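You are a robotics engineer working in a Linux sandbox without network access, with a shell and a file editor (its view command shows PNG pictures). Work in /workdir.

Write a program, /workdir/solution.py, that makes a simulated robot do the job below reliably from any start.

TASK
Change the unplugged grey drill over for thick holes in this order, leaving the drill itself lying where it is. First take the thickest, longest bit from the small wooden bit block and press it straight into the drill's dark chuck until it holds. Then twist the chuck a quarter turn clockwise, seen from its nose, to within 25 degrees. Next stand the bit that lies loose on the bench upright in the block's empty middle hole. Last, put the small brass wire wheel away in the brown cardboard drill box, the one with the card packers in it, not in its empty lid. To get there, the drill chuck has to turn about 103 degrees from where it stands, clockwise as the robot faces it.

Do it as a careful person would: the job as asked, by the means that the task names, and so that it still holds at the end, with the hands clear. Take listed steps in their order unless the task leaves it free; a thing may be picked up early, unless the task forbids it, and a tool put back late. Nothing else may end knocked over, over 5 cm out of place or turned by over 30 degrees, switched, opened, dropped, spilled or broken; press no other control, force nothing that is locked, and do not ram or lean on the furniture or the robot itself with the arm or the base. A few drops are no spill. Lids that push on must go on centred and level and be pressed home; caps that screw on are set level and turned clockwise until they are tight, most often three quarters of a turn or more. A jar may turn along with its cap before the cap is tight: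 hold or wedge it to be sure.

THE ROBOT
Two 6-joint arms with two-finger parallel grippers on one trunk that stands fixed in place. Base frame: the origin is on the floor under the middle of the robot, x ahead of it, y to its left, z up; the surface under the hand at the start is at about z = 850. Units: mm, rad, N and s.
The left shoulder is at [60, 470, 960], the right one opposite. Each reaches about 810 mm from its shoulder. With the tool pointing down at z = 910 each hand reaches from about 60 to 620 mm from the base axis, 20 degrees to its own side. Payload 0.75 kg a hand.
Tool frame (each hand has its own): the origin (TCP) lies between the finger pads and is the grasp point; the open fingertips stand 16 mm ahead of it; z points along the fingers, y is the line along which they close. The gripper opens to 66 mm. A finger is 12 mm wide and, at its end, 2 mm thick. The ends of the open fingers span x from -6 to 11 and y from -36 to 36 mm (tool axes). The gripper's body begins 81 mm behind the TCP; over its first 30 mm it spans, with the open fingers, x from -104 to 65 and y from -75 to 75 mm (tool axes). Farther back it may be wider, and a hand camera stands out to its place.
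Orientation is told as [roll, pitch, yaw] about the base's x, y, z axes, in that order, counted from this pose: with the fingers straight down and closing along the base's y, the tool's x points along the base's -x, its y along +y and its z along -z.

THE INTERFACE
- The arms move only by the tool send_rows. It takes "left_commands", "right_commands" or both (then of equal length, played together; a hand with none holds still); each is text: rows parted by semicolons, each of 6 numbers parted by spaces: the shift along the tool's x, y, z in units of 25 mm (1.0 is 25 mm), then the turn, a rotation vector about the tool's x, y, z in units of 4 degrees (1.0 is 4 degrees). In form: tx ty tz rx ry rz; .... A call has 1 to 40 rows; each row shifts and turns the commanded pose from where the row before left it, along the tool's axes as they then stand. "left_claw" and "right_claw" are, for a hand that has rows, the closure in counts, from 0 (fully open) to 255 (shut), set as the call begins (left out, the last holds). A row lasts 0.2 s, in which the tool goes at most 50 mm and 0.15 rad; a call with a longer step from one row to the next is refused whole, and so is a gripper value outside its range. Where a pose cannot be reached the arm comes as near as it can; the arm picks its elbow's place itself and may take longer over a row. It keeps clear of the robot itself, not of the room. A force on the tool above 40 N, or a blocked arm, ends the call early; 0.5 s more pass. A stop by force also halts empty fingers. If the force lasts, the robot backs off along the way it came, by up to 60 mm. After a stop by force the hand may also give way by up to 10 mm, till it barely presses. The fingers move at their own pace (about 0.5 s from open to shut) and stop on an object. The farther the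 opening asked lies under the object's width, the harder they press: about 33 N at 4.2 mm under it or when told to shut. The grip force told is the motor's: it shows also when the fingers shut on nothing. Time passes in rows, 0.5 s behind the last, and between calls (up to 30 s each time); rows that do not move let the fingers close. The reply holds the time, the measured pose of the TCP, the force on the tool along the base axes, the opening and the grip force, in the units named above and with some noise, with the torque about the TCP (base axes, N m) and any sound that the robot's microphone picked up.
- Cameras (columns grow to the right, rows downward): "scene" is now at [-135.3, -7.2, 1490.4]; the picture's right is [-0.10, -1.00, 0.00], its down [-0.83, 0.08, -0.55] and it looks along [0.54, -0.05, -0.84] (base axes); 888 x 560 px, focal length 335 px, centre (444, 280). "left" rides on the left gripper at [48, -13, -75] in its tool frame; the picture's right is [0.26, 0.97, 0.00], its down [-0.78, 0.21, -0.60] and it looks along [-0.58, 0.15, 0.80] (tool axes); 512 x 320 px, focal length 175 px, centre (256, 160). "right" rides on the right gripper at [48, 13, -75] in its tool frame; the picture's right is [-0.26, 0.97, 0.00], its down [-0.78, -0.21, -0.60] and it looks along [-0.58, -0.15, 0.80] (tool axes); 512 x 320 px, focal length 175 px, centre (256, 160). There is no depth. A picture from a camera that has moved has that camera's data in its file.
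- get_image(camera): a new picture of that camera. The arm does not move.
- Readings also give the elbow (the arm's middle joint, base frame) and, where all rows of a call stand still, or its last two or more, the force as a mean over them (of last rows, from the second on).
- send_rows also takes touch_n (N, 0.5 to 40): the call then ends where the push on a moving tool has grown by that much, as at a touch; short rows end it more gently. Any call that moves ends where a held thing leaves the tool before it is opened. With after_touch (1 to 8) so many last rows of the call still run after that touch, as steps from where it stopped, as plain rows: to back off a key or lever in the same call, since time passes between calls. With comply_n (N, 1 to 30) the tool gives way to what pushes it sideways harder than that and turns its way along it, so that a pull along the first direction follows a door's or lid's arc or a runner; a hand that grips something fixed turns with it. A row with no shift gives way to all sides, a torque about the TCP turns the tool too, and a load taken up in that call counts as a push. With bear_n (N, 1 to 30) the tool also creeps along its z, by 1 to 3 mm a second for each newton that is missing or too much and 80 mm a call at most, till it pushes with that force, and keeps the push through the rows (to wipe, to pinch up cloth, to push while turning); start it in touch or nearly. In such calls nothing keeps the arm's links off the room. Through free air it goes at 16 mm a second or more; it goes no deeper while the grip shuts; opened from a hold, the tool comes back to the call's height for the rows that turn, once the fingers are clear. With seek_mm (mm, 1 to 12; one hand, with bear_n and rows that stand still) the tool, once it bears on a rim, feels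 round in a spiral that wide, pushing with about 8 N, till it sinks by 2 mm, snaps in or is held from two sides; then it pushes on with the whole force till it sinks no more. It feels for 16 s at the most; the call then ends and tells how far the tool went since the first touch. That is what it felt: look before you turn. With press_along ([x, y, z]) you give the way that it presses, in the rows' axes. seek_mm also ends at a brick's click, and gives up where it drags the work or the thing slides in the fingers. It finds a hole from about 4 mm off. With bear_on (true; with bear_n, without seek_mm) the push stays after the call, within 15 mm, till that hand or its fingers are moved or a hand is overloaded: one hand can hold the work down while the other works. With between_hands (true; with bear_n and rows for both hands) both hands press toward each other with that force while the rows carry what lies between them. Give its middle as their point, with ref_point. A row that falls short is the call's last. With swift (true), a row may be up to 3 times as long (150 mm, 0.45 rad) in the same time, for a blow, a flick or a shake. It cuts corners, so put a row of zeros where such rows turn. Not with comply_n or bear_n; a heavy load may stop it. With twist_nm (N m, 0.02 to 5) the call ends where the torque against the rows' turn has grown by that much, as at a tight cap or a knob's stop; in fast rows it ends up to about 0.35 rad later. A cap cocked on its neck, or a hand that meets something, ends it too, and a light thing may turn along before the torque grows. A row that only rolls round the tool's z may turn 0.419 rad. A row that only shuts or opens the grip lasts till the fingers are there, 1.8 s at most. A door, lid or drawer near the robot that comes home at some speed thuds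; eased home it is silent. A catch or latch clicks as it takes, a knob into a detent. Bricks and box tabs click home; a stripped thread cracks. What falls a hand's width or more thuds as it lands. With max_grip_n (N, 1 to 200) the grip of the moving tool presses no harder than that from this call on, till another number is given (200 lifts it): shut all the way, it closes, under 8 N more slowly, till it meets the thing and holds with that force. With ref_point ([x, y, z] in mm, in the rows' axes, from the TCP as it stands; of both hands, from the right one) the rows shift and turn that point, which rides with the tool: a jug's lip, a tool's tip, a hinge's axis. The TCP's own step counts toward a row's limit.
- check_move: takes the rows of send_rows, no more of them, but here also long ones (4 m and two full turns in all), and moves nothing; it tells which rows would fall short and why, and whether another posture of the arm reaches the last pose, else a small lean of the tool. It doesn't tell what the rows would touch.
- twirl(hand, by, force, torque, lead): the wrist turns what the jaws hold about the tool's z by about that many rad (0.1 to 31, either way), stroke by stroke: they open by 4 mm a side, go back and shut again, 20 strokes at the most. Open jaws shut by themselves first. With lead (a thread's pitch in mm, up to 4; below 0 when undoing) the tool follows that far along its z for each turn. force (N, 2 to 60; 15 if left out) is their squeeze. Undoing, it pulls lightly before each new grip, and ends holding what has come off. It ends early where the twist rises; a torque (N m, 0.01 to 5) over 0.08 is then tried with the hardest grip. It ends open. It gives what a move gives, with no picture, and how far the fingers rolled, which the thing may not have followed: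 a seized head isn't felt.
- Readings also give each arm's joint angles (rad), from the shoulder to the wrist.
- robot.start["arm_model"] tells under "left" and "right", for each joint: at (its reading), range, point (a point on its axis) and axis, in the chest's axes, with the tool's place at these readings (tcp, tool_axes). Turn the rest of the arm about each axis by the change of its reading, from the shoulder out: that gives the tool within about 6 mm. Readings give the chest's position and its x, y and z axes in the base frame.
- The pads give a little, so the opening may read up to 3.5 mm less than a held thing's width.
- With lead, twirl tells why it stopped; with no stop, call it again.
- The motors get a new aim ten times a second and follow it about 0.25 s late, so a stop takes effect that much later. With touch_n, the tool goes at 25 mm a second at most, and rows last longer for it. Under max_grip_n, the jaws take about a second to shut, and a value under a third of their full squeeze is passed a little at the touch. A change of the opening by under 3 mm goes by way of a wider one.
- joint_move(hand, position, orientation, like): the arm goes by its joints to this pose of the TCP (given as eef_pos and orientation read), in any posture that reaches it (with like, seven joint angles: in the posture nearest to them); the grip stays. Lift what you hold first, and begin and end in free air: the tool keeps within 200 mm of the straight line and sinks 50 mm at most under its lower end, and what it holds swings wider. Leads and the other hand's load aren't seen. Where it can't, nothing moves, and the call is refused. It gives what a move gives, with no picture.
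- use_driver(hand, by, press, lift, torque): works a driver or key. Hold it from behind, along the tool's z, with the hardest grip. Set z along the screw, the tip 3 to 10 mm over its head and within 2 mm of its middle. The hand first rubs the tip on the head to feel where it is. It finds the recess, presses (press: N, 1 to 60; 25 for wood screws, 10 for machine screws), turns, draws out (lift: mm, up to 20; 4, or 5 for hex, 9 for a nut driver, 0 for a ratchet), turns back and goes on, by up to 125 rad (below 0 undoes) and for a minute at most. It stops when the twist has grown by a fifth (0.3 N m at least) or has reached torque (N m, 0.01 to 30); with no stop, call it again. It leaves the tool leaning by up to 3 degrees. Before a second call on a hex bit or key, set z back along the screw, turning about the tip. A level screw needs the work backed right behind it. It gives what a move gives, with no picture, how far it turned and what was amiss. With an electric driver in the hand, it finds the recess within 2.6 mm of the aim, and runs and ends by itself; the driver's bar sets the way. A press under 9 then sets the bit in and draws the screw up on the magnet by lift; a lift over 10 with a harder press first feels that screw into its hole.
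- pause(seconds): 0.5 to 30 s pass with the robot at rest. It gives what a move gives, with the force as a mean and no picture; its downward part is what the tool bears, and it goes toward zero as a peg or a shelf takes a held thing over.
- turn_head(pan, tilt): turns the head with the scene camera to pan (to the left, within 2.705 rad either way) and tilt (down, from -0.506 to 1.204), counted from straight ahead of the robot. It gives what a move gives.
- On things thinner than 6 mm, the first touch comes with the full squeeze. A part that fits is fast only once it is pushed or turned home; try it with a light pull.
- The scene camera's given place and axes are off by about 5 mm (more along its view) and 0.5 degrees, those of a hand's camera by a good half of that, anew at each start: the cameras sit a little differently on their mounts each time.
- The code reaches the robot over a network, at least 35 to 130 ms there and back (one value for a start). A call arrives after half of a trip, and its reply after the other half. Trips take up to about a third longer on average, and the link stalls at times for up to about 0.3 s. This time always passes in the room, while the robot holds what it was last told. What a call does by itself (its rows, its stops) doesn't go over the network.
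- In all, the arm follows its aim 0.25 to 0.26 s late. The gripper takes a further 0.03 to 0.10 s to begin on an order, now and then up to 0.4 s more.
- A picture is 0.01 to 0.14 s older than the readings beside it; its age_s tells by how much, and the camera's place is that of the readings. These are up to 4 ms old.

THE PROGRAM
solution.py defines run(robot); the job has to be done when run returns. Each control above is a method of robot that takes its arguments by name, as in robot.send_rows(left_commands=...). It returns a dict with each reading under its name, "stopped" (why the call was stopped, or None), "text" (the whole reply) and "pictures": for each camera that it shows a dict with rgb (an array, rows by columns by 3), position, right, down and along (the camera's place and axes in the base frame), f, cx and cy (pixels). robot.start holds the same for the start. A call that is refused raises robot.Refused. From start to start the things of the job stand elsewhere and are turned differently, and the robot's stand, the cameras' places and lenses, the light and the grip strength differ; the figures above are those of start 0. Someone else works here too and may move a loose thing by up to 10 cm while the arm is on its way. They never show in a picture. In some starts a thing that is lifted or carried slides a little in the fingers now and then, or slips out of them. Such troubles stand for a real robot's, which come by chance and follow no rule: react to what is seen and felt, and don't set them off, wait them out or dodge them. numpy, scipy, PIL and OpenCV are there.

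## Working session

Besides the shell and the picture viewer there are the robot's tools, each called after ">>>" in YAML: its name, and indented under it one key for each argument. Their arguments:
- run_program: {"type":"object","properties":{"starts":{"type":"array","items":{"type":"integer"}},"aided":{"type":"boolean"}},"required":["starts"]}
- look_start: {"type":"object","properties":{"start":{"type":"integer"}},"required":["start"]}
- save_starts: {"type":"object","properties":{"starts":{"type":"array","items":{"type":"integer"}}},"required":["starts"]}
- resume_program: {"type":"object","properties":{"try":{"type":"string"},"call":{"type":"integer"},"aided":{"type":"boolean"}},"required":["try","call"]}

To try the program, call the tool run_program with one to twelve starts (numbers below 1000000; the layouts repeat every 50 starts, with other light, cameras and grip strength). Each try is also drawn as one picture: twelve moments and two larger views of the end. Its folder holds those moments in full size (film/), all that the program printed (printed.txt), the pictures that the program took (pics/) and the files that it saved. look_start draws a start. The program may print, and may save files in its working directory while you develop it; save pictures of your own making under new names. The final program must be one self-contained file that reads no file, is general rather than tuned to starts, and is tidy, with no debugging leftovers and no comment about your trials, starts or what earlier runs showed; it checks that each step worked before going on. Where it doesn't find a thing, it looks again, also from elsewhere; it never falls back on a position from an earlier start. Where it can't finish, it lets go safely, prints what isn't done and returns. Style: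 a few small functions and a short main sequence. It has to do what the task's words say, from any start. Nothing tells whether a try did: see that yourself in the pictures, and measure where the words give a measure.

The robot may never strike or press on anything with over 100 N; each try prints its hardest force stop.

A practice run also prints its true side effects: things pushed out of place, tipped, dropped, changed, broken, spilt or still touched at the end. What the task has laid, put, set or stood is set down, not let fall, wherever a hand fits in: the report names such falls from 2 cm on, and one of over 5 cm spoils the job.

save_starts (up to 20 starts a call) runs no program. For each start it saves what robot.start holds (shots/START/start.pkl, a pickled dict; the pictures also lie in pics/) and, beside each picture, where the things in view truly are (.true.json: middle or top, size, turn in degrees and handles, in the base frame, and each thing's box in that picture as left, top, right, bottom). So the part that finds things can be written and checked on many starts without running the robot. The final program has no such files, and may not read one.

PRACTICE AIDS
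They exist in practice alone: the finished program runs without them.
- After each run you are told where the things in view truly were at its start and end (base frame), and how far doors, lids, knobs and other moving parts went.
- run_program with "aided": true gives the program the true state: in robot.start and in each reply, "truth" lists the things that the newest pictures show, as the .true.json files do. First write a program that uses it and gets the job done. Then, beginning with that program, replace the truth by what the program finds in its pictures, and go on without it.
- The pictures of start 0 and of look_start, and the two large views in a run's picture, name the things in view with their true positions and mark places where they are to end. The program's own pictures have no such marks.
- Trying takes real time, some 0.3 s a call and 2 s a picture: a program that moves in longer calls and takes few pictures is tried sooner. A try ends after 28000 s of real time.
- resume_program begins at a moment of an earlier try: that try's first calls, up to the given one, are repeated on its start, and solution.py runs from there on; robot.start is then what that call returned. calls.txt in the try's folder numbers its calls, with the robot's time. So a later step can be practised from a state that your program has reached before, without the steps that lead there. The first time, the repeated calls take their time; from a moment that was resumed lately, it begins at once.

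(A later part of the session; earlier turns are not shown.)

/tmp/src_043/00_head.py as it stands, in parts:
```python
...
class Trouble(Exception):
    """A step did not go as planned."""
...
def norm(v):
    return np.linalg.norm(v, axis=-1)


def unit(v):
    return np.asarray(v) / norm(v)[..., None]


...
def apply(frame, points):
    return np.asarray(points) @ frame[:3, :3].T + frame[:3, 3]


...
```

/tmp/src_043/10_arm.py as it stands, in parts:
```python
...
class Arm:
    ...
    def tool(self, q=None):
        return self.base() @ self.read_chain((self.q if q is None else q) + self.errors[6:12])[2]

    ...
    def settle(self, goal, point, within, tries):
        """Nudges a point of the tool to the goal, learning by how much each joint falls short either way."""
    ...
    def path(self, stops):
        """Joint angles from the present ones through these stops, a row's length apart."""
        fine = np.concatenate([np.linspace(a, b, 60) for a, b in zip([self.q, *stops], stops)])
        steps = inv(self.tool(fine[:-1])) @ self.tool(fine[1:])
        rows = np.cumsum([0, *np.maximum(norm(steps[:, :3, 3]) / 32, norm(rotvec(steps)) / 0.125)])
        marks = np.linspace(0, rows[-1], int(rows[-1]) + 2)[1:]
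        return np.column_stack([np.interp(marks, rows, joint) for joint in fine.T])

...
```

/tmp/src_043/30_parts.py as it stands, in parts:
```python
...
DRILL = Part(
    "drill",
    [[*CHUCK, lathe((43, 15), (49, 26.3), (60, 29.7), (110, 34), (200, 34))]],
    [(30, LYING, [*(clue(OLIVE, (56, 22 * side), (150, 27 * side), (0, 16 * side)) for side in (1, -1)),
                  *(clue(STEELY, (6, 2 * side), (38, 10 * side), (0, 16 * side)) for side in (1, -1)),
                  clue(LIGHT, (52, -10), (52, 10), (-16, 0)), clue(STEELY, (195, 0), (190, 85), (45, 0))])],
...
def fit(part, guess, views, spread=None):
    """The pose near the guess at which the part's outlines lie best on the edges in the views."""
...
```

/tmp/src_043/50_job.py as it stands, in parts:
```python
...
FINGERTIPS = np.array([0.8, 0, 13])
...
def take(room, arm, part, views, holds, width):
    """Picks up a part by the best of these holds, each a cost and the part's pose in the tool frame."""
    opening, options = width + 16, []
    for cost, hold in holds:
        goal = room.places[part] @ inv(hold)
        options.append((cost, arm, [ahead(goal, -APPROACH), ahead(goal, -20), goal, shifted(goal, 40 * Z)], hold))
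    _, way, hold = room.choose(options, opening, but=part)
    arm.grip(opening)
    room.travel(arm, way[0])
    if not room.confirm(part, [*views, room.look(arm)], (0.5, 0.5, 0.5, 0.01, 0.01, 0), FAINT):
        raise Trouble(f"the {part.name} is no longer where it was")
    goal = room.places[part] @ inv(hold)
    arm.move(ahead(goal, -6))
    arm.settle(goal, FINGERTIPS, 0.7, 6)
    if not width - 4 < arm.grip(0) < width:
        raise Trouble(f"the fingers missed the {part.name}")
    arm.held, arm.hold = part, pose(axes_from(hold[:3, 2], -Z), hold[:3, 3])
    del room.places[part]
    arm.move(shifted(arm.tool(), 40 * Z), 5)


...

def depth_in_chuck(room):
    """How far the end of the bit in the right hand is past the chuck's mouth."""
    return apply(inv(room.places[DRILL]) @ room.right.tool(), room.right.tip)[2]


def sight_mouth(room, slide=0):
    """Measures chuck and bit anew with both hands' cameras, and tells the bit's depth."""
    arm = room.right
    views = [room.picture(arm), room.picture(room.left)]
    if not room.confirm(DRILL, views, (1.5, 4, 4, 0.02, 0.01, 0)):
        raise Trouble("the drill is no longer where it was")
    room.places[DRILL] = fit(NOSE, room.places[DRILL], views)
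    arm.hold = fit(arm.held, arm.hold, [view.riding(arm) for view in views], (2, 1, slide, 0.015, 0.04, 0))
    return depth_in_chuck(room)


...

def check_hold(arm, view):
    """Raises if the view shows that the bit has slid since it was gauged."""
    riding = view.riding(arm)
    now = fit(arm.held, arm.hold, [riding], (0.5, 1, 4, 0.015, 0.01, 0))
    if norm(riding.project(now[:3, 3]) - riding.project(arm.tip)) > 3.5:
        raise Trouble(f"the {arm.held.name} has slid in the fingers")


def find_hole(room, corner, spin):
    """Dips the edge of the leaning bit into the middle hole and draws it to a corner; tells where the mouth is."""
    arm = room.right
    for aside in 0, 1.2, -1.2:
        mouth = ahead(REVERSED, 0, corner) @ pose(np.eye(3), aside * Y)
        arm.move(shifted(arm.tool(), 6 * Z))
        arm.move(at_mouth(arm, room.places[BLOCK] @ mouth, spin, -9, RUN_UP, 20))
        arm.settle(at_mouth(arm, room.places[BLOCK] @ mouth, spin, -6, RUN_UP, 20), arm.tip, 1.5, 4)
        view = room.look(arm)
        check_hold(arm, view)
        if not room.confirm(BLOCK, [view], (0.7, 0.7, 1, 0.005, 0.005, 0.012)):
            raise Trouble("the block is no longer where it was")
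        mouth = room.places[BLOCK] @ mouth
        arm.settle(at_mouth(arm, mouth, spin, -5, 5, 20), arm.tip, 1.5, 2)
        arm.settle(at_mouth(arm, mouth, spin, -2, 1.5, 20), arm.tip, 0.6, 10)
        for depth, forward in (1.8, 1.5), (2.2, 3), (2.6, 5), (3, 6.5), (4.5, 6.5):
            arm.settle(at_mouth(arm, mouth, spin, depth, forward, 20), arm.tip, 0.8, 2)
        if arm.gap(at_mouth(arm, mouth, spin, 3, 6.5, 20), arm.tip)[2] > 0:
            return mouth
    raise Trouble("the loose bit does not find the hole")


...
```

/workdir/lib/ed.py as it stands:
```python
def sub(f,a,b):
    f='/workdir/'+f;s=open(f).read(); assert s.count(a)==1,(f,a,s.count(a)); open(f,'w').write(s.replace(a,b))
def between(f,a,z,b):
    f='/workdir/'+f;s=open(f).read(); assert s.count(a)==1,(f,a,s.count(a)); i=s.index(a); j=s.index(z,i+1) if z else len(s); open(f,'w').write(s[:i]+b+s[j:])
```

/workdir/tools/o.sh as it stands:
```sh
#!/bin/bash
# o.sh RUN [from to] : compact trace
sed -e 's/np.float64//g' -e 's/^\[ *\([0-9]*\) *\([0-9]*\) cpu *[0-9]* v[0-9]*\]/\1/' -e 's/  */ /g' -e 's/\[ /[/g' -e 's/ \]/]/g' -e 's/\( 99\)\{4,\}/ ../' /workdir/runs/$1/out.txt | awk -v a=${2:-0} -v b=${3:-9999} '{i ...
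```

```bash
cd /workdir; cat src/90_main.py; cat tools/build.sh; cat exp/e10.py; cat tools/s.sh; ls exp lib tools
```

```text
# ------------------------------------------------------------------- steps

def look_round(room):
    """look over the bench"""
    views = room.survey()
    for part in DRILL, BLOCK, LOOSE_BIT, WHEEL, BOX:
        room.search(part, views, candidates(part, views))
    room.map_clutter()
    room.map_cord()


def make_room(room):
    """move the wire wheel away from the front of the chuck"""
    places = room.places
    if DRILL in places and WHEEL in places and norm(apply(places[DRILL], -80 * Z) - places[WHEEL][:3, 3]) < 70:
        take_wheel(room, room.locate(WHEEL, room.left, least=STARK))
    if room.left.held:
        lay_aside(room, room.left)
        room.park(room.left)


def chuck_thick_bit(room):
    """press the thick bit into the chuck"""
    if THICK_BIT not in room.seated:
        if room.right.held is not THICK_BIT:
            take_thick_bit(room)
        insert_thick_bit(room)
    check_seated(room, THICK_BIT)
    keep_drill_in_place(room, room.right)


def twist_chuck(room):
    """twist the chuck a quarter turn"""
    for _ in range(8):
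        if room.twisted > TWIST - 6 * DEG:
            check_seated(room, THICK_BIT)
            return keep_drill_in_place(room, room.right)
        twist_stroke(room)
    raise Trouble("the chuck does not turn")


def stand_loose_bit(room):
    """stand the loose bit in the block's middle hole"""
    if LOOSE_BIT not in room.seated:
        if room.right.held is not LOOSE_BIT:
            take_lying_bit(room, LOOSE_BIT)
        insert_loose_bit(room)
    check_seated(room, LOOSE_BIT)
    room.park(room.right)


def box_wheel(room):
    """put the wire wheel in the drill box"""
    arm = room.left
    for _ in range(3):
        room.locate(BOX, arm, 280)
        if arm.held is not WHEEL:
            views = room.locate(WHEEL, arm, least=FAINT if in_box(room, WHEEL) else STARK)
            if in_box(room, WHEEL):
                return
            take_wheel(room, views)
        box = room.places[BOX]
        spots = [apply(box, (-np.sign(box[0, 0]) * x, y, -71)) for x in (28, 45) for y in (-30, 0, 30)]
        set_down(room, arm, spots, BOX)
    raise Trouble("the wire wheel does not stay in the box")


def clear_hands(room):
    """get the hands clear"""
    for arm in room.arms:
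        back_off(room, arm)
        if arm.held:
            lay_aside(room, arm)
        room.park(arm)


def back_off(room, arm):
    """Frees a hand from whatever it touches. What it still holds it keeps; what it lost is sought under it."""
    if arm.held and arm.width < 2:
        place, (height, axes, _) = arm.tool() @ arm.hold, arm.held.rests[-1]
        room.places[arm.held] = pose(turn(Z, np.arctan2(*place[1::-1, 2])) @ axes, (*place[:2, 3], BENCH + height))
        arm.grip(20)
    if arm.tool()[2, 3] > BENCH + 120:
        return
    if not arm.held:
        arm.grip(min(arm.width + 20, 66))
        arm.withdraw()
        return
    if arm.held in SEATS:
        arm.draw_out(20)
    arm.move(shifted(arm.tool(), 30 * Z))


def attempt(step, room, times=8):
    for count in range(times):
        try:
            for arm in room.arms if count else ():
                back_off(room, arm)
            step(room)
            room.before = room.scene()
            return True
        except Trouble as trouble:
            print(f"Trying to {step.__doc__}: {trouble}")
    return False


def run(robot):
    room = Room(robot)
    steps = [look_round, make_room, chuck_thick_bit, twist_chuck, stand_loose_bit, box_wheel]
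    while steps and attempt(steps[0], room):
        steps.pop(0)
    if not attempt(clear_hands, room):
        steps.append(clear_hands)
    print("Not done: " + "; ".join(step.__doc__ for step in steps) if steps else "The job is done.")
#!/bin/bash
# build.sh [exp/x.py] : program (+ experiment) + tracing;  build.sh final : program alone
cd /workdir; cat src/[0-9]*.py > lib/core.py
if [ "$1" = final ]; then cp lib/core.py solution.py; else cat lib/core.py $1 exp/trace.py > solution.py; fi; python3 -m py_compile solution.py


DEAF=()
def main(rec):
    from rec import layout
    k=layout(rec);print("layout",k)
    if k in DEAF: Rig.sounds=property(lambda s:"",lambda s,v:None)
    real_run(rec)
real_run=run
LIMIT=4000
#!/bin/bash
# s.sh RUNNO : one-screen summary of each start
for d in /workdir/runs/$1_*; do r=$(basename $d); echo "== $r"; /workdir/tools/o.sh $r | grep -E "Trying|DONE|done|END|heard|stopped|layout|Error|IS_FAST" | sed -e 's/DONE \([a-z_]*\) .*/\1/' -e 's/^Trying[^:]*: /! /' | tr '\n' ';' | cut -c1-900; echo; done
exp:
common.py
e1.py
e10.py
e11.py
e12.py
e13.py
e14.py
e15.py
e16.py
e17.py
e18.py
e19.py
e2.py
e20.py
e3.py
e4.py
e5.py
e6.py
e7.py
e8.py
e9.py
restore.py
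trace.py

lib:
__pycache__
core.py
dev0.py
devtrace.py
ed.py
kin.py
layouts.pkl
off.py
rec.py
sg.py

tools:
ba0.py
build.sh
clear.py
creep.py
depths.py
dip.py
drift.py
ep.sh
find.py
fit0.py
fit1.py
fitv.py
grid.py
hole.py
jumps.py
mock.py
mont.py
mouth.py
mouth2.py
nudges.py
o.sh
press.py
resid.py
rows.py
s.sh
seefit.py
seepress.py
sights.py
stiff.py
summ.py
t1.py
t2.py
track.py
twist.py
wheelset.py
wheeltest.py
```

```bash
cd /workdir; cat lib/ed.py; cat exp/trace.py; tools/o.sh 043_start245 | grep -n -B12 -A3 "stopped" | cut -c1-220 | head -60
```

```text
def sub(f,a,b):
    f='/workdir/'+f;s=open(f).read(); assert s.count(a)==1,(f,a,s.count(a)); open(f,'w').write(s.replace(a,b))
def between(f,a,z,b):
    f='/workdir/'+f;s=open(f).read(); assert s.count(a)==1,(f,a,s.count(a)); i=s.index(a); j=s.index(z,i+1) if z else len(s); open(f,'w').write(s[:i]+b+s[j:])


# ======================= dev tracing (not part of the program) =======================
import sys;sys.path.insert(0,'/workdir/lib')
import devtrace
run=devtrace.install(globals())
225-326 choose plan_stroke right clear [7 5 24 20 33 37 40 95] q [1.19 0.44 1.78 -1.09 0.7 2.57] [-15 30 -1] 0.82
226-330 fit#119 drill [344.8 -59.3 875.6] d [0.1 0.2 -0.6] c 0.71 [0.71] err [3.2 1. 0.2]
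227-334 settle right 3 [-0.1 0.1 -0.6] 
228-335 grip right 33.0
229-338 let go right drill [367 -71 877] -107.2 electric [478 -79 883] -22.0 7 twisted 93.9
230-344 fit#120 drill [345.1 -60.8 875.8] d [0.1 1.3 0.9] c 0.96 [1.03 0.88] err [3.6 -0.4 0.3]
231-344 fit#121 thick bit [354.6 -64.4 876.4] d [-0.2 -0.2 -2.8] c 0.44 [0.43 0.41] err [1.6 0.2 -0.9]
232-344 DONE twist_chuck thick [304 -45 872] -118.0 95 drill [367 -71 877] -107.2 medium [316 -280 853] -90.0 90 drill [447 -285 865] -1.0 0 wire [375 284
233-351 fit#122 loose bit [366.7 -279.6 853.] d [0.2 -0.2 -0.5] c 0.55 [0.53 0.54] err [3.7 0.3 0.]
234-351 choose take right clear [0 0 25 25 53 28 98 88] q [1.02 0.02 2.33 -1.03 0.7 -1.27]
235-356 fit#123 loose bit [366.6 -279.6 852.9] d [-0.1 -0. -0.1] c 0.55 [0.54 0.54 0.53] err [3.6 0.2 0.2]
236-363 settle right 6 [-0.5 -0.7 -1.6] 
237: [call 364 send_rows stopped: stopped in row 1 (right hand): the force on the tool passed its limit at 40 N (the readings are from after the stop); th
238:Trying to stand the loose bit in the block's middle hole: the right arm was stopped (stopped in row 1 (right hand): the force on the tool passed its l
239-366 let go right drill [367 -71 877] -107.2 electric [478 -79 883] -22.0 7 twisted 93.9
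240-372 fit#124 loose bit [366.9 -276.6 853.1] d [0.2 -2.9 0.3] c 0.58 [0.55 0.58] err [3. 0.5 0.4]
241-372 choose take right clear [0 0 26 26 54 27 98 89] q [1.01 0.01 2.34 -1.03 0.67 -1.31]
```

```bash
cd /workdir; cat > /tmp/p.py <<'EOF'
import sys; sys.path.insert(0,'/workdir/lib')
from ed import *
f='src/50_job.py'
between(f,'def depth_in_chuck(room):','def sight_mouth','''def depth_in_chuck(room):
    """How far the end of the bit in the right hand is past the chuck's mouth; beside the mouth, not at all."""
    tip = apply(inv(room.places[DRILL]) @ room.right.tool(), room.right.tip)
    return tip[2] if norm(tip[:2]) < 5 else min(tip[2], 0)


''')
sub(f,'arm.settle(goal, FINGERTIPS, 0.7, 6)','arm.settle(goal, FINGERTIPS, 0.7, 4)')
between(f,'def check_hold(arm, view):','def find_hole','''def check_hold(arm, view, leeway):
    """Raises if the view shows that the bit has slid since it was gauged."""
    riding = view.riding(arm)
    now = fit(arm.held, arm.hold, [riding], (0.5, 1, 4, 0.015, 0.01, 0))
    if norm(np.cross(now[:3, 3] - arm.tip, unit(arm.tip - riding.place))) > leeway:
        raise Trouble(f"the {arm.held.name} has slid in the fingers")


''')
sub(f,'for aside in 0, 1.2, -1.2:','for aside, leeway in (0, 3.5), (1.2, 2), (-1.2, 2):')
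sub(f,'check_hold(arm, view)\n        if','check_hold(arm, view, leeway)\n        if')
EOF
python3 /tmp/p.py; for r in runs/04[13]_*; do tools/o.sh $(basename $r) | grep -B1 -A0 "grip right\|grip left" | grep settle | tr '\n' ';' | cut -c1-400; echo; done; cat lib/devtrace.py | head -120
```

```text
69 settle right 4 [0.2 0.4 0.3] ;150 settle right 3 [0.5 0.3 -0.8] ;161 settle right 2 [-0.1 -0.2 1.2] ;170 settle right 0 [0.7 -0.3 -0.4] ;198 settle right 6 [-0.6 -0.8 -0.9] ;357 settle left 1 [0.6 0.3 0.] ;

67 settle right 2 [0.4 -0.4 0.2] ;133 settle right 2 [-0. 0.4 0.7] ;143 settle right 1 [-0.5 0.2 -0.1] ;155 settle right 3 [0.5 0.4 0.2] ;173 settle right 2 [-0. 0.1 0.8] ;209 settle right 6 [-0.5 -0.5 -0.6] ;284 settle left 2 [-0. 0.6 -0.1] ;

68 settle right 3 [-0.2 0.2 -0.2] ;139 settle right 2 [-0.4 -0.3 0.2] ;149 settle right 1 [-0.5 -0.6 0.4] ;158 settle right 0 [0.3 0.4 -0.4] ;182 settle right 2 [-0.4 0.3 0.1] ;533 settle right 6 [-0.6 -1. -1.2] ;598 settle left 1 [-0.4 0.3 0.] ;

66 settle right 1 [-0.4 0.3 0.4] ;129 settle right 0 [0.5 0.4 -0.4] ;142 settle right 4 [0.5 0.7 2.3] ;155 settle right 4 [0.5 -0.1 1.2] ;183 settle right 6 [-0.1 -0.6 -0.8] ;260 settle left 5 [-0.2 0.2 0.] ;

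69 settle right 3 [0.3 -0. -0.2] ;134 settle right 1 [-0.3 0.1 0.5] ;144 settle right 1 [0.6 0.5 0.3] ;157 settle right 4 [-0.1 -0.5 -0.7] ;185 settle right 6 [-0.2 -1.2 -1.6] ;255 settle left 2 [-0.4 -0.1 -0.1] ;

66 settle right 1 [0.2 -0.2 0.1] ;123 settle right 2 [-0.4 0.4 0.2] ;134 settle right 2 [-0.1 -1. -0.3] ;145 settle right 2 [-0.1 -0.3 0.5] ;156 settle right 2 [0.3 -0. 0.8] ;184 settle right 6 [-0.5 -0.9 -1.3] ;

64 settle left 2 [-0. 0.5 -0.] ;90 settle right 3 [-0.6 0.3 0.2] ;192 settle right 4 [-0.3 -0.9 -1.1] ;204 settle right 3 [0.8 0.5 0.2] ;216 settle right 3 [0.2 0.2 0.2] ;244 settle right 6 [-0.5 -1.1 -1.6] ;318 settle left 2 [0.5 -0.3 0.2] ;

67 settle right 1 [-0.4 0.1 -0.4] ;135 settle right 4 [1.1 1.2 1.4] ;145 settle right 1 [-0.5 -0.6 0.5] ;156 settle right 2 [-0.5 -0.3 -0.7] ;184 settle right 6 [-0.6 -0.5 -1.3] ;228 settle right 6 [-0.6 -0.4 -1.5] ;356 settle left 6 [-0.1 -0.1 0.6] ;

68 settle right 2 [0.5 -0.3 0.4] ;140 settle right 2 [-1.1 -0.1 0.3] ;149 settle right 0 [0.9 -0.7 -0.2] ;161 settle right 3 [-0.2 -0.1 0.2] ;186 settle right 3 [-0.1 -0. -0.1] ;258 settle left 3 [0.1 0. -0.1] ;

63 settle left 1 [-0.1 -0.3 0.1] ;91 settle right 5 [0.5 -0.1 0.3] ;153 settle right 1 [0.3 0.2 0.5] ;164 settle right 2 [-0. -0.1 0.4] ;177 settle right 4 [-0.6 0.3 0.2] ;188 settle right 2 [-0.1 0.2 0.] ;216 settle right 6 [-0. -1.3 -1.] ;259 settle right 6 [-0.7 -0.2 -1.1] ;335 settle left 2 [0.3 0.3 -0.2] ;

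69 settle right 3 [0.3 0.3 0.5] ;135 settle right 2 [-0.3 0.4 -0.] ;148 settle right 4 [0.5 1.1 3.4] ;157 settle right 0 [1. 0.1 0.4] ;168 settle right 2 [-0.2 -0.1 0.2] ;196 settle right 6 [-0. -0.4 -0.6] ;267 settle left 2 [0.1 0.2 0.5] ;

66 settle left 4 [-0.1 -0. 0.6] ;90 settle right 1 [-0.2 0.1 0.1] ;221 settle left 2 [-0.1 0.7 0.6] ;296 settle right 2 [-0.3 -0.4 0.7] ;322 settle right 1 [-0.8 0.1 -0.4] ;334 settle right 3 [-0.1 0.1 -0.6] ;383 settle right 6 [-0.6 0.1 -0.9] ;456 settle left 1 [0.3 0.3 -0.5] ;

"""Dev only: wraps the program with a watchdog, a trace and a log."""
from rec import *
import signal,faulthandler,functools,os
def install(G):
    S={}
    def say(*a): print('[%4d %5.0f cpu%4.0f v%d]'%(len(S['rec'].log),S['rec'].t,time.process_time(),len(S['rec'].rig.views)),*a)
    G['say']=say
    def wrap(owner,name,after):
        get=owner.get if isinstance(owner,dict) else lambda n:getattr(owner,n,None)
        f=get(name)
        if f is None:return
        @functools.wraps(f)
        def g(*a,**k):
            n=len(S['rec'].log);r=f(*a,**k)
            try: after(r,n,*a,**k)
            except Exception as e: print('trace error',name,repr(e))
            return r
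        owner.__setitem__(name,g) if isinstance(owner,dict) else setattr(owner,name,g)
    Room,Arm=G['Room'],G['Arm'];A=np.array
    init=Room.__init__
    def init2(s,r): init(s,r);S['rec'].rig=s
    Room.__init__=init2
    S['fits']=[]
    def vid(v): return [i for i,w in enumerate(S['rec'].rig.views) if w.rgb is v.rgb][0]
    NAME={'thick bit':('thick drill bit',-53),'loose bit':('medium drill bit',-47),'drill':('drill chuck nose',7),'chuck':('drill chuck nose',7),'bit block':('drill bit block',-15),'wire wheel':('wire wheel',-17.3),'drill box':('cardboard drill box',-37)}
    def tr(n):
        t=S['rec'].truth.get(n)
        return '' if not t else '%s %s %s %s'%(n.split()[0],A(t['centre'],int),t.get('yaw',t.get('now')),t.get('tilt',''))
    def f_fit(r,n,part,guess,views,spread=None):
        ids=[vid(v) for v in views];riding=views[0] is not S['rec'].rig.views[ids[0]]
        S['fits'].append(dict(part=part.name,guess=guess,ids=ids,poses=[v.pose for v in views],spread=spread,result=r,truth=dict(S['rec'].truth),by=sys._getframe(2).f_code.co_name,call=n))
        if S['fits'][-1]['by']=='search': S['fits'].pop();return
        nm,z=NAME.get(part.name,('',0));t=S['rec'].truth.get(nm);p=S['rec'].rig.right.tool()@r if riding else r
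        say('fit#%d'%(len(S['fits'])-1),part.name,r[:3,3].round(1),'d',G['apply'](np.linalg.inv(guess),r[:3,3]).round(1),'c %.2f'%G['clearness'](part,r,views),
            A([G['clearness'](part,r,[v]) for v in views[-4:]]),'err',(G['apply'](p,[0,0,z])-t['centre']).round(1) if t else '')
    wrap(G,'fit',f_fit)
    def f_search(r,n,room,part,views,guesses,spread=None):
        if r: f_fit(room.places[part],n,part,room.places[part],views,spread)
        else: say('search',part.name,'nothing of',len(guesses))
    wrap(Room,'search',f_search)
    def f_choose(r,n,room,options,opening=None,but=None):
        who=sys._getframe(2).f_code.co_name;arm=r[0]
        c=room.clearances(arm.hand(opening or arm.width)+arm.load(),r[1],room.obstacles(arm,but)).min(1)
        if who!='inspect' or c.min()<20: say('choose',who,arm.name,'clear',np.minimum(c,99).astype(int),'q',arm.joints(r[1][-1]),*[np.round(x,2) for x in r[2:] if np.ndim(x)<2])
    wrap(Room,'choose',f_choose)
    follow=Arm.follow
    def follow2(arm,path,*a,**k):
        room=S['rec'].rig
        if sys._getframe(1).f_code.co_name=='travel':
            c=room.clearances(arm.hand(arm.width)+arm.load(),arm.tool(path),room.obstacles(arm)).min(0)
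            if c.min()<14: say('travel',arm.name,'clear',np.minimum(c,99).astype(int))
        return follow(arm,path,*a,**k)
    Arm.follow=follow2
    wrap(Arm,'settle',lambda r,n,arm,goal,point=np.zeros(3),*a,**k:say('settle',arm.name,len(S['rec'].log)-n,arm.gap(goal,point).round(1),tr('drill bit block') if arm.held else ''))
    wrap(Arm,'press',lambda r,n,arm,goal,point,force:say('press',arm.name,force.round(0),'at',G['apply'](arm.tool(),point).round(1),'gap',arm.gap(goal,point).round(1),'F',S['rec'].last[arm.name+'_force'],tr('thick drill bit') if arm.name=='right' else tr('drill chuck')))
    wrap(G,'sight_mouth',lambda r,n,room,*a,**k:say('SIGHT',r.round(1),tr('drill chuck nose'),tr('electric drill'),'trig',S['rec'].truth.get('drill trigger',{}).get('now')))
    wrap(G,'is_fast',lambda r,n,room:say('IS_FAST',r,G['apply'](np.linalg.inv(room.places[G['DRILL']])@room.right.tool(),room.right.tip)))
    wrap(Arm,'grip',lambda r,n,arm,o,*a:o==0 and say('grip',arm.name,r))
    wrap(Arm,'withdraw',lambda r,n,arm,*a:say('let go',arm.name,tr('drill chuck'),tr('electric drill'),'twisted %.1f'%np.degrees(S['rec'].rig.twisted)))
    for st in ('chuck_thick_bit','twist_chuck','stand_loose_bit','box_wheel'):
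        wrap(G,st,lambda r,n,room,st=st:say('DONE',st,*[tr(x) for x in('thick drill bit','drill chuck','medium drill bit','drill bit block','wire wheel')]))
    real=G['run']
    def run(robot):
        out=sys.stdout;sys.stdout=open('out.txt','w',buffering=1)
        def late(*a): raise KeyboardInterrupt('watchdog')
        limit=G.get('LIMIT',3000)
        faulthandler.dump_traceback_later(limit+90,exit=True,file=sys.stdout)
        faulthandler.enable(sys.stdout)
        try: signal.signal(signal.SIGALRM,late);signal.alarm(limit)
        except ValueError: print('no alarm')
        rec=S['rec']=Rec(robot);t0=time.time()
        try: G.get('main',real)(rec)
        except BaseException: print("\n".join(l for l in traceback.format_exc().split("\n") if "^^" not in l))
        signal.alarm(0);faulthandler.cancel_dump_traceback_later()
        say('END real %.0f s'%(time.time()-t0),'rss',__import__('resource').getrusage(0).ru_maxrss>>10)
        dump(rec,rec.rig,dict(fits=S['fits'],cord=rec.rig.cord,places={p.name:v for p,v in rec.rig.places.items()}))
    return run
```

```bash
cd /workdir; tools/build.sh exp/e10.py; timeout 500 python3 tools/mock.py 041_start195 >/dev/null 2>&1; tail -5 /tmp/mock/out.txt | cut -c1-200; grep -c Error /tmp/mock/out.txt; cp -r src /tmp/src_044
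```

```text
[ 268   355 cpu  36 v87] fit#56 drill box [617.6 208.9 925. ] d [ 0.  0. -0.] c 0.71 [0.71 0.71] err 
[ 274   363 cpu  36 v89] fit#57 wire wheel [587.5 237.  877.4] d [-0.  0. -0.] c 0.72 [0.72 0.72] err [-621.3 -211.3 -668.2]
[ 274   363 cpu  36 v89] DONE box_wheel thick [ 492 -286  911] -1.0 0 drill [374 -73 877] 12.8  medium [ 316 -280  853] -90.0 90 drill [ 450 -285  865] -1.0 0 wire [270   2 874] -11.0 0
The job is done.
[ 278   367 cpu  37 v91] END real 32 s rss 465
0
```

>>> run_program:
  starts: [250,259,267,269,270,271,297]
  aided: true

```text
start 250: the program ran to its end; ended at 442 s after 270 calls; force stops 0; side effects: none; picture: runs/044_start250/film.png
truly, at the start (base frame, mm): drill chuck nose middle [355.0, -66.0, 874.0], turned 92.0 degrees; drill chuck middle [374.0, -73.0, 877.0], turned to 12.8 degrees (shut 0.0, open 360.0); medium drill bit middle [316.0, -280.0, 853.0], turned -90.0 degrees; bit block slot top [476.0, -374.0, 857.0], turned -50.0 degrees; wire wheel middle [391.0, 198.0, 874.0], turned 69.0 degrees; cardboard drill box top [619.0, 210.0, 853.0], turned -85.0 degrees; thin drill bit middle [449.0, -342.0, 899.0], turned -50.0 degrees; electric drill middle [485.0, -79.0, 892.0], turned -21.0 degrees; drill trigger middle [518.0, -78.0, 896.0], slid to -0.0 (shut 0.0, open 7.0); grey drill cord middle [547.0, -80.0, 911.0]; drill bit block middle [476.0, -374.0, 865.0], turned -50.0 degrees; thick drill bit middle [503.0, -406.0, 911.0], turned -50.0 degrees; drill plug middle [567.0, -214.0, 872.0], turned -102.0 degrees; cardboard drill box middle [619.0, 210.0, 887.0], turned -85.0 degrees
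truly, at the end (base frame, mm): drill chuck nose middle [358.0, -66.0, 875.0], turned -109.0 degrees; drill chuck middle [377.0, -73.0, 877.0], turned to -94.1 degrees (shut 0.0, open 360.0); medium drill bit middle [471.0, -373.0, 905.0], turned -172.0 degrees; bit block slot top [471.0, -373.0, 857.0], turned -51.0 degrees; wire wheel middle [602.0, 238.0, 868.0], turned -30.0 degrees; cardboard drill box top [619.0, 210.0, 853.0], turned -85.0 degrees; thin drill bit middle [445.0, -340.0, 899.0], turned -51.0 degrees; cartridge fuse middle [384.0, -620.0, 857.0], turned -80.0 degrees; drill bit block middle [471.0, -373.0, 865.0], turned -51.0 degrees; timber batten middle [300.0, 720.0, 870.0], turned -88.0 degrees; cartridge fuse middle [384.0, -695.0, 857.0], turned -105.0 degrees; wood chip middle [543.0, -495.0, 852.0], turned -120.0 degrees; cardboard box lid middle [598.0, 465.0, 926.0], turned -85.0 degrees; marked pine block middle [490.0, 700.0, 867.0], turned -86.0 degrees; gate battery middle [495.0, -740.0, 897.0], turned -87.0 degrees; drill plug middle [568.0, -213.0, 872.0], turned -102.0 degrees
truly, parts that move: drill chuck turns from 0 (shut) to 360 (open) degrees: 12.8 at the start, -94.1 to 12.9 on the way, -94.1 at the end; drill trigger slides from 0 (shut) to 7 (open) mm: -0 at the start, -0 to -0 on the way, -0 at the end; blue charger black clamp lever turns from 0 (shut) to 28 (open) degrees: -0 at the start, -0 to -0 on the way, -0 at the end; multimeter dial turns from 0 (shut) to 180 (open) degrees: 0 at the start, 0 to 0 on the way, 0 at the end; inner bench outlet switch turns from 0 (shut) to 48 (open) degrees: 0 at the start, 0 to 0 on the way, 0 at the end; blue charger red clamp lever turns from 0 (shut) to 28 (open) degrees: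 -0 at the start, -0 to -0 on the way, -0 at the end

start 259: the program ran to its end; ended at 456 s after 290 calls; force stops 0; side effects: none; picture: runs/044_start259/film.png
truly, at the start (base frame, mm): drill chuck nose middle [367.0, -69.0, 883.0], turned 89.0 degrees; drill chuck middle [387.0, -69.0, 883.0], turned to 1.1 degrees (shut 0.0, open 360.0); medium drill bit middle [316.0, -280.0, 853.0], turned -90.0 degrees; bit block slot top [444.0, -403.0, 857.0], turned -5.0 degrees; wire wheel middle [295.0, 181.0, 874.0], turned 172.0 degrees; cardboard drill box top [619.0, 210.0, 853.0], turned -85.0 degrees; thin drill bit middle [402.0, -400.0, 899.0], turned -5.0 degrees; grey drill cord middle [508.0, -239.0, 896.0]; thick drill bit middle [486.0, -407.0, 911.0], turned -5.0 degrees; drill bit block middle [444.0, -403.0, 865.0], turned -5.0 degrees; electric drill middle [494.0, -36.0, 877.0], turned -1.0 degrees; drill trigger middle [525.0, -23.0, 874.0], slid to -0.0 (shut 0.0, open 7.0); drill plug middle [584.0, -200.0, 871.0], turned -90.0 degrees; wood chip middle [543.0, -495.0, 852.0], turned -120.0 degrees; cardboard drill box middle [619.0, 210.0, 887.0], turned -85.0 degrees; cartridge fuse middle [384.0, -620.0, 857.0], turned -80.0 degrees
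truly, at the end (base frame, mm): drill chuck nose middle [368.0, -64.0, 884.0], turned -92.0 degrees; drill chuck middle [388.0, -65.0, 884.0], turned to -96.0 degrees (shut 0.0, open 360.0); medium drill bit middle [447.0, -406.0, 905.0], turned 120.0 degrees; bit block slot top [447.0, -405.0, 857.0], turned -5.0 degrees; wire wheel middle [605.0, 240.0, 867.0], turned 99.0 degrees; cardboard drill box top [619.0, 210.0, 853.0], turned -85.0 degrees; thin drill bit middle [405.0, -401.0, 899.0], turned -5.0 degrees; drill bit block middle [447.0, -405.0, 865.0], turned -5.0 degrees; cartridge fuse middle [384.0, -620.0, 857.0], turned -80.0 degrees; timber batten middle [300.0, 720.0, 870.0], turned -88.0 degrees; cartridge fuse middle [384.0, -695.0, 857.0], turned -105.0 degrees; wood chip middle [543.0, -495.0, 852.0], turned -120.0 degrees; grey drill cord middle [508.0, -238.0, 896.0]; cardboard box lid middle [598.0, 465.0, 926.0], turned -85.0 degrees; marked pine block middle [490.0, 700.0, 867.0], turned -86.0 degrees; gate battery middle [495.0, -740.0, 897.0], turned -87.0 degrees
truly, parts that move: drill chuck turns from 0 (shut) to 360 (open) degrees: 1.1 at the start, -96 to 1.1 on the way, -96 at the end; drill trigger slides from 0 (shut) to 7 (open) mm: -0 at the start, -0 to -0 on the way, -0 at the end; blue charger black clamp lever turns from 0 (shut) to 28 (open) degrees: -0 at the start, -0 to -0 on the way, -0 at the end; blue charger red clamp lever turns from 0 (shut) to 28 (open) degrees: -0 at the start, -0 to -0 on the way, -0 at the end; inner bench outlet switch turns from 0 (shut) to 48 (open) degrees: 0 at the start, 0 to 0 on the way, 0 at the end; multimeter dial turns from 0 (shut) to 180 (open) degrees: 0 at the start, 0 to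 0 on the way, 0 at the end

start 267: the program ran to its end; ended at 479 s after 286 calls; force stops 0; side effects: none; picture: runs/044_start267/film.png
truly, at the start (base frame, mm): drill chuck nose middle [367.0, -20.0, 883.0], turned 90.0 degrees; drill chuck middle [387.0, -20.0, 883.0], turned to 1.1 degrees (shut 0.0, open 360.0); medium drill bit middle [316.0, -230.0, 853.0], turned -90.0 degrees; bit block slot top [464.0, -371.0, 857.0], turned -99.0 degrees; wire wheel middle [412.0, 278.0, 874.0], turned 115.0 degrees; cardboard drill box top [619.0, 260.0, 853.0], turned -85.0 degrees; thin drill bit middle [471.0, -330.0, 899.0], turned -99.0 degrees; electric drill middle [494.0, 14.0, 877.0], turned 0.0 degrees; thick drill bit middle [457.0, -412.0, 911.0], turned -99.0 degrees; drill trigger middle [525.0, 26.0, 874.0], slid to -0.0 (shut 0.0, open 7.0); grey drill cord middle [572.0, -219.0, 901.0]; drill bit block middle [464.0, -371.0, 865.0], turned -99.0 degrees; drill plug middle [584.0, -150.0, 871.0], turned -89.0 degrees; wood chip middle [543.0, -445.0, 852.0], turned -120.0 degrees
truly, at the end (base frame, mm): drill chuck nose middle [367.0, -16.0, 884.0], turned -92.0 degrees; drill chuck middle [388.0, -16.0, 884.0], turned to -91.5 degrees (shut 0.0, open 360.0); medium drill bit middle [466.0, -374.0, 905.0], turned 75.0 degrees; bit block slot top [466.0, -373.0, 857.0], turned -95.0 degrees; wire wheel middle [608.0, 250.0, 868.0], turned -38.0 degrees; cardboard drill box top [620.0, 259.0, 853.0], turned -85.0 degrees; cartridge fuse middle [384.0, -570.0, 857.0], turned -80.0 degrees; thin drill bit middle [470.0, -331.0, 899.0], turned -95.0 degrees; drill bit block middle [466.0, -373.0, 865.0], turned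 -95.0 degrees; cartridge fuse middle [384.0, -645.0, 857.0], turned -105.0 degrees; wood chip middle [543.0, -445.0, 852.0], turned -120.0 degrees; timber batten middle [300.0, 770.0, 870.0], turned -88.0 degrees; gate battery middle [495.0, -690.0, 897.0], turned -87.0 degrees; cardboard box lid middle [598.0, 515.0, 926.0], turned -85.0 degrees; inner bench outlet switch middle [625.0, -645.0, 1033.0], turned to 0.0 degrees (shut 0.0, open 48.0); grey drill cord middle [572.0, -217.0, 900.0]
truly, parts that move: drill chuck turns from 0 (shut) to 360 (open) degrees: 1.1 at the start, -91.5 to 1.1 on the way, -91.5 at the end; drill trigger slides from 0 (shut) to 7 (open) mm: -0 at the start, -0 to -0 on the way, -0 at the end; inner bench outlet switch turns from 0 (shut) to 48 (open) degrees: 0 at the start, 0 to 0 on the way, 0 at the end; blue charger black clamp lever turns from 0 (shut) to 28 (open) degrees: -0 at the start, -0 to -0 on the way, -0 at the end; blue charger red clamp lever turns from 0 (shut) to 28 (open) degrees: -0 at the start, -0 to -0 on the way, -0 at the end; multimeter dial turns from 0 (shut) to 180 (open) degrees: 0 at the start, 0 to 0 on the way, 0 at the end; charge rate knob turns from 0 (shut) to 120 (open) degrees: 60 at the start, 60 to 60 on the way, 60 at the end

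start 269: the program ran to its end; ended at 478 s after 291 calls; force stops 0; side effects: none; picture: runs/044_start269/film.png
truly, at the start (base frame, mm): drill chuck nose middle [355.0, -16.0, 874.0], turned 92.0 degrees; drill chuck middle [374.0, -23.0, 877.0], turned to 12.8 degrees (shut 0.0, open 360.0); medium drill bit middle [316.0, -230.0, 853.0], turned -90.0 degrees; bit block slot top [438.0, -234.0, 857.0], turned -175.0 degrees; wire wheel middle [448.0, 223.0, 874.0], turned 67.0 degrees; cardboard drill box top [619.0, 260.0, 853.0], turned -85.0 degrees; thick drill bit middle [396.0, -238.0, 911.0], turned -175.0 degrees; thin drill bit middle [480.0, -230.0, 899.0], turned -174.0 degrees; drill bit block middle [438.0, -234.0, 865.0], turned -175.0 degrees; electric drill middle [485.0, -29.0, 892.0], turned -21.0 degrees; drill trigger middle [518.0, -28.0, 896.0], slid to -0.0 (shut 0.0, open 7.0); grey drill cord middle [547.0, -30.0, 911.0]; drill plug middle [567.0, -164.0, 872.0], turned -102.0 degrees; wood chip middle [543.0, -445.0, 852.0], turned -120.0 degrees
truly, at the end (base frame, mm): drill chuck nose middle [360.0, -13.0, 874.0], turned -110.0 degrees; drill chuck middle [379.0, -20.0, 877.0], turned to -79.3 degrees (shut 0.0, open 360.0); medium drill bit middle [435.0, -237.0, 905.0], turned 50.0 degrees; bit block slot top [434.0, -237.0, 857.0], turned -174.0 degrees; wire wheel middle [606.0, 258.0, 868.0], turned -107.0 degrees; cardboard drill box top [619.0, 261.0, 853.0], turned -85.0 degrees; cartridge fuse middle [384.0, -570.0, 857.0], turned -80.0 degrees; cartridge fuse middle [384.0, -645.0, 857.0], turned -105.0 degrees; drill bit block middle [434.0, -237.0, 865.0], turned -174.0 degrees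; thin drill bit middle [476.0, -233.0, 899.0], turned -174.0 degrees; wood chip middle [543.0, -445.0, 852.0], turned -120.0 degrees; timber batten middle [300.0, 770.0, 870.0], turned -88.0 degrees; gate battery middle [495.0, -690.0, 897.0], turned -87.0 degrees; cardboard box lid middle [598.0, 515.0, 926.0], turned -85.0 degrees; inner bench outlet switch middle [625.0, -645.0, 1033.0], turned to 0.0 degrees (shut 0.0, open 48.0); marked pine block middle [490.0, 750.0, 867.0], turned -86.0 degrees
truly, parts that move: drill chuck turns from 0 (shut) to 360 (open) degrees: 12.8 at the start, -79.3 to 12.9 on the way, -79.3 at the end; drill trigger slides from 0 (shut) to 7 (open) mm: -0 at the start, -0 to -0 on the way, -0 at the end; inner bench outlet switch turns from 0 (shut) to 48 (open) degrees: 0 at the start, 0 to 0 on the way, 0 at the end; blue charger black clamp lever turns from 0 (shut) to 28 (open) degrees: -0 at the start, -0 to -0 on the way, -0 at the end; start key slides from 0 (shut) to 2 (open) mm: -0 at the start, -0 to -0 on the way, -0 at the end; multimeter dial turns from 0 (shut) to 180 (open) degrees: 0 at the start, 0 to 0 on the way, 0 at the end; charge rate knob turns from 0 (shut) to 120 (open) degrees: 60 at the start, 60 to 60 on the way, 60 at the end

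start 270: the program ran to its end; ended at 453 s after 287 calls; force stops 0; side effects: none; picture: runs/044_start270/film.png
truly, at the start (base frame, mm): drill chuck nose middle [367.0, -20.0, 883.0], turned 90.0 degrees; drill chuck middle [387.0, -20.0, 883.0], turned to 1.1 degrees (shut 0.0, open 360.0); medium drill bit middle [316.0, -230.0, 853.0], turned -90.0 degrees; bit block slot top [378.0, -330.0, 857.0], turned 180.0 degrees; wire wheel middle [319.0, 78.0, 874.0], turned -76.0 degrees; cardboard drill box top [619.0, 260.0, 853.0], turned -85.0 degrees; thick drill bit middle [336.0, -330.0, 911.0], turned 180.0 degrees; thin drill bit middle [420.0, -330.0, 899.0], turned 180.0 degrees; drill bit block middle [378.0, -330.0, 865.0], turned 180.0 degrees; grey drill cord middle [542.0, -219.0, 896.0]; electric drill middle [494.0, 14.0, 877.0], turned 0.0 degrees; drill trigger middle [525.0, 26.0, 874.0], slid to -0.0 (shut 0.0, open 7.0); drill plug middle [584.0, -150.0, 871.0], turned -90.0 degrees; wood chip middle [543.0, -445.0, 852.0], turned -120.0 degrees; cartridge fuse middle [384.0, -570.0, 857.0], turned -80.0 degrees; blue charger plug middle [644.0, -409.0, 867.0], turned 130.0 degrees
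truly, at the end (base frame, mm): drill chuck nose middle [367.0, -20.0, 884.0], turned -90.0 degrees; drill chuck middle [388.0, -20.0, 884.0], turned to -90.3 degrees (shut 0.0, open 360.0); medium drill bit middle [379.0, -328.0, 905.0], turned 25.0 degrees; bit block slot top [379.0, -328.0, 857.0], turned 179.0 degrees; wire wheel middle [603.0, 290.0, 868.0], turned -113.0 degrees; cardboard drill box top [619.0, 260.0, 853.0], turned -85.0 degrees; drill bit block middle [379.0, -328.0, 865.0], turned 179.0 degrees; cartridge fuse middle [384.0, -570.0, 857.0], turned -80.0 degrees; cartridge fuse middle [384.0, -645.0, 857.0], turned -105.0 degrees; wood chip middle [543.0, -445.0, 852.0], turned -120.0 degrees; timber batten middle [300.0, 770.0, 870.0], turned -88.0 degrees; gate battery middle [495.0, -690.0, 897.0], turned -87.0 degrees; cardboard box lid middle [598.0, 515.0, 926.0], turned -85.0 degrees; grey drill cord middle [543.0, -219.0, 896.0]; inner bench outlet switch middle [625.0, -645.0, 1033.0], turned to 0.0 degrees (shut 0.0, open 48.0); marked pine block middle [490.0, 750.0, 867.0], turned -86.0 degrees
truly, parts that move: drill chuck turns from 0 (shut) to 360 (open) degrees: 1.1 at the start, -90.3 to 1.1 on the way, -90.3 at the end; drill trigger slides from 0 (shut) to 7 (open) mm: -0 at the start, -0 to -0 on the way, -0 at the end; inner bench outlet switch turns from 0 (shut) to 48 (open) degrees: 0 at the start, 0 to 0 on the way, 0 at the end; blue charger black clamp lever turns from 0 (shut) to 28 (open) degrees: -0 at the start, -0 to -0 on the way, -0 at the end; multimeter dial turns from 0 (shut) to 180 (open) degrees: 0 at the start, 0 to 0 on the way, 0 at the end

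start 271: the program ran to its end; ended at 436 s after 264 calls; force stops 0; side effects: none; picture: runs/044_start271/film.png
truly, at the start (base frame, mm): drill chuck nose middle [367.0, -70.0, 883.0], turned 90.0 degrees; drill chuck middle [388.0, -70.0, 883.0], turned to 1.0 degrees (shut 0.0, open 360.0); medium drill bit middle [316.0, -280.0, 853.0], turned -90.0 degrees; bit block slot top [439.0, -313.0, 857.0], turned -156.0 degrees; wire wheel middle [278.0, 52.0, 874.0], turned 131.0 degrees; cardboard drill box top [619.0, 210.0, 853.0], turned -85.0 degrees; thick drill bit middle [401.0, -330.0, 911.0], turned -156.0 degrees; electric drill middle [494.0, -37.0, 877.0], turned 0.0 degrees; thin drill bit middle [477.0, -296.0, 899.0], turned -156.0 degrees; drill trigger middle [525.0, -24.0, 874.0], slid to -0.0 (shut 0.0, open 7.0); drill bit block middle [439.0, -313.0, 865.0], turned -156.0 degrees; grey drill cord middle [558.0, -282.0, 892.0]; drill plug middle [584.0, -200.0, 871.0], turned -89.0 degrees; cardboard drill box middle [619.0, 210.0, 887.0], turned -85.0 degrees
truly, at the end (base frame, mm): drill chuck nose middle [367.0, -69.0, 884.0], turned -91.0 degrees; drill chuck middle [388.0, -70.0, 884.0], turned to -92.4 degrees (shut 0.0, open 360.0); medium drill bit middle [441.0, -314.0, 905.0], turned 134.0 degrees; bit block slot top [441.0, -314.0, 857.0], turned -156.0 degrees; wire wheel middle [602.0, 245.0, 868.0], turned 108.0 degrees; cardboard drill box top [619.0, 210.0, 853.0], turned -85.0 degrees; cartridge fuse middle [384.0, -620.0, 857.0], turned -80.0 degrees; drill bit block middle [441.0, -314.0, 865.0], turned -156.0 degrees; thin drill bit middle [480.0, -297.0, 899.0], turned -156.0 degrees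; timber batten middle [300.0, 720.0, 870.0], turned -88.0 degrees; cartridge fuse middle [384.0, -695.0, 857.0], turned -105.0 degrees; wood chip middle [543.0, -495.0, 852.0], turned -120.0 degrees; cardboard box lid middle [598.0, 465.0, 926.0], turned -85.0 degrees; grey drill cord middle [558.0, -282.0, 892.0]; marked pine block middle [490.0, 700.0, 867.0], turned -86.0 degrees; gate battery middle [495.0, -740.0, 897.0], turned -87.0 degrees
truly, parts that move: drill chuck turns from 0 (shut) to 360 (open) degrees: 1 at the start, -92.4 to 2.9 on the way, -92.4 at the end; drill trigger slides from 0 (shut) to 7 (open) mm: -0 at the start, -0 to -0 on the way, -0 at the end; blue charger black clamp lever turns from 0 (shut) to 28 (open) degrees: -0 at the start, -0 to -0 on the way, -0 at the end; multimeter dial turns from 0 (shut) to 180 (open) degrees: 0 at the start, 0 to 0 on the way, 0 at the end

start 297: the program ran to its end; ended at 504 s after 295 calls; force stops 0; side effects: none; picture: runs/044_start297/film.png
truly, at the start (base frame, mm): drill chuck nose middle [356.0, -65.0, 874.0], turned 91.0 degrees; drill chuck middle [375.0, -73.0, 877.0], turned to 12.7 degrees (shut 0.0, open 360.0); medium drill bit middle [316.0, -280.0, 853.0], turned -90.0 degrees; bit block slot top [479.0, -200.0, 857.0], turned 136.0 degrees; wire wheel middle [341.0, 73.0, 874.0], turned 58.0 degrees; cardboard drill box top [619.0, 210.0, 853.0], turned -85.0 degrees; thick drill bit middle [447.0, -174.0, 911.0], turned 135.0 degrees; thin drill bit middle [508.0, -230.0, 899.0], turned 137.0 degrees; electric drill middle [486.0, -80.0, 892.0], turned -22.0 degrees; drill bit block middle [479.0, -200.0, 865.0], turned 136.0 degrees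; drill trigger middle [519.0, -80.0, 896.0], slid to -0.0 (shut 0.0, open 7.0); grey drill cord middle [547.0, -81.0, 911.0]; drill plug middle [566.0, -214.0, 872.0], turned -103.0 degrees; cardboard drill box middle [619.0, 210.0, 887.0], turned -85.0 degrees
truly, at the end (base frame, mm): drill chuck nose middle [362.0, -57.0, 875.0], turned -117.0 degrees; drill chuck middle [380.0, -65.0, 877.0], turned to -87.0 degrees (shut 0.0, open 360.0); medium drill bit middle [477.0, -197.0, 905.0], turned -69.0 degrees; bit block slot top [477.0, -196.0, 857.0], turned 136.0 degrees; wire wheel middle [602.0, 244.0, 868.0], turned -123.0 degrees; cardboard drill box top [619.0, 210.0, 853.0], turned -85.0 degrees; cartridge fuse middle [384.0, -620.0, 857.0], turned -80.0 degrees; timber batten middle [300.0, 720.0, 870.0], turned -88.0 degrees; cartridge fuse middle [384.0, -695.0, 857.0], turned -105.0 degrees; wood chip middle [543.0, -495.0, 852.0], turned -120.0 degrees; thin drill bit middle [507.0, -225.0, 899.0], turned 137.0 degrees; cardboard box lid middle [598.0, 465.0, 926.0], turned -85.0 degrees; drill bit block middle [477.0, -196.0, 865.0], turned 136.0 degrees; marked pine block middle [490.0, 700.0, 867.0], turned -86.0 degrees; gate battery middle [495.0, -740.0, 897.0], turned -87.0 degrees
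truly, parts that move: drill chuck turns from 0 (shut) to 360 (open) degrees: 12.7 at the start, -87 to 15.5 on the way, -87 at the end; drill trigger slides from 0 (shut) to 7 (open) mm: -0 at the start, -0 to 1.3 on the way, -0 at the end; blue charger black clamp lever turns from 0 (shut) to 28 (open) degrees: -0 at the start, -0 to -0 on the way, -0 at the end; start key slides from 0 (shut) to 2 (open) mm: -0 at the start, -0 to -0 on the way, -0 at the end; multimeter dial turns from 0 (shut) to 180 (open) degrees: 0 at the start, 0 to 0 on the way, 0 at the end; charge rate knob turns from 0 (shut) to 120 (open) degrees: 60 at the start, 60 to 60 on the way, 60 at the end
```

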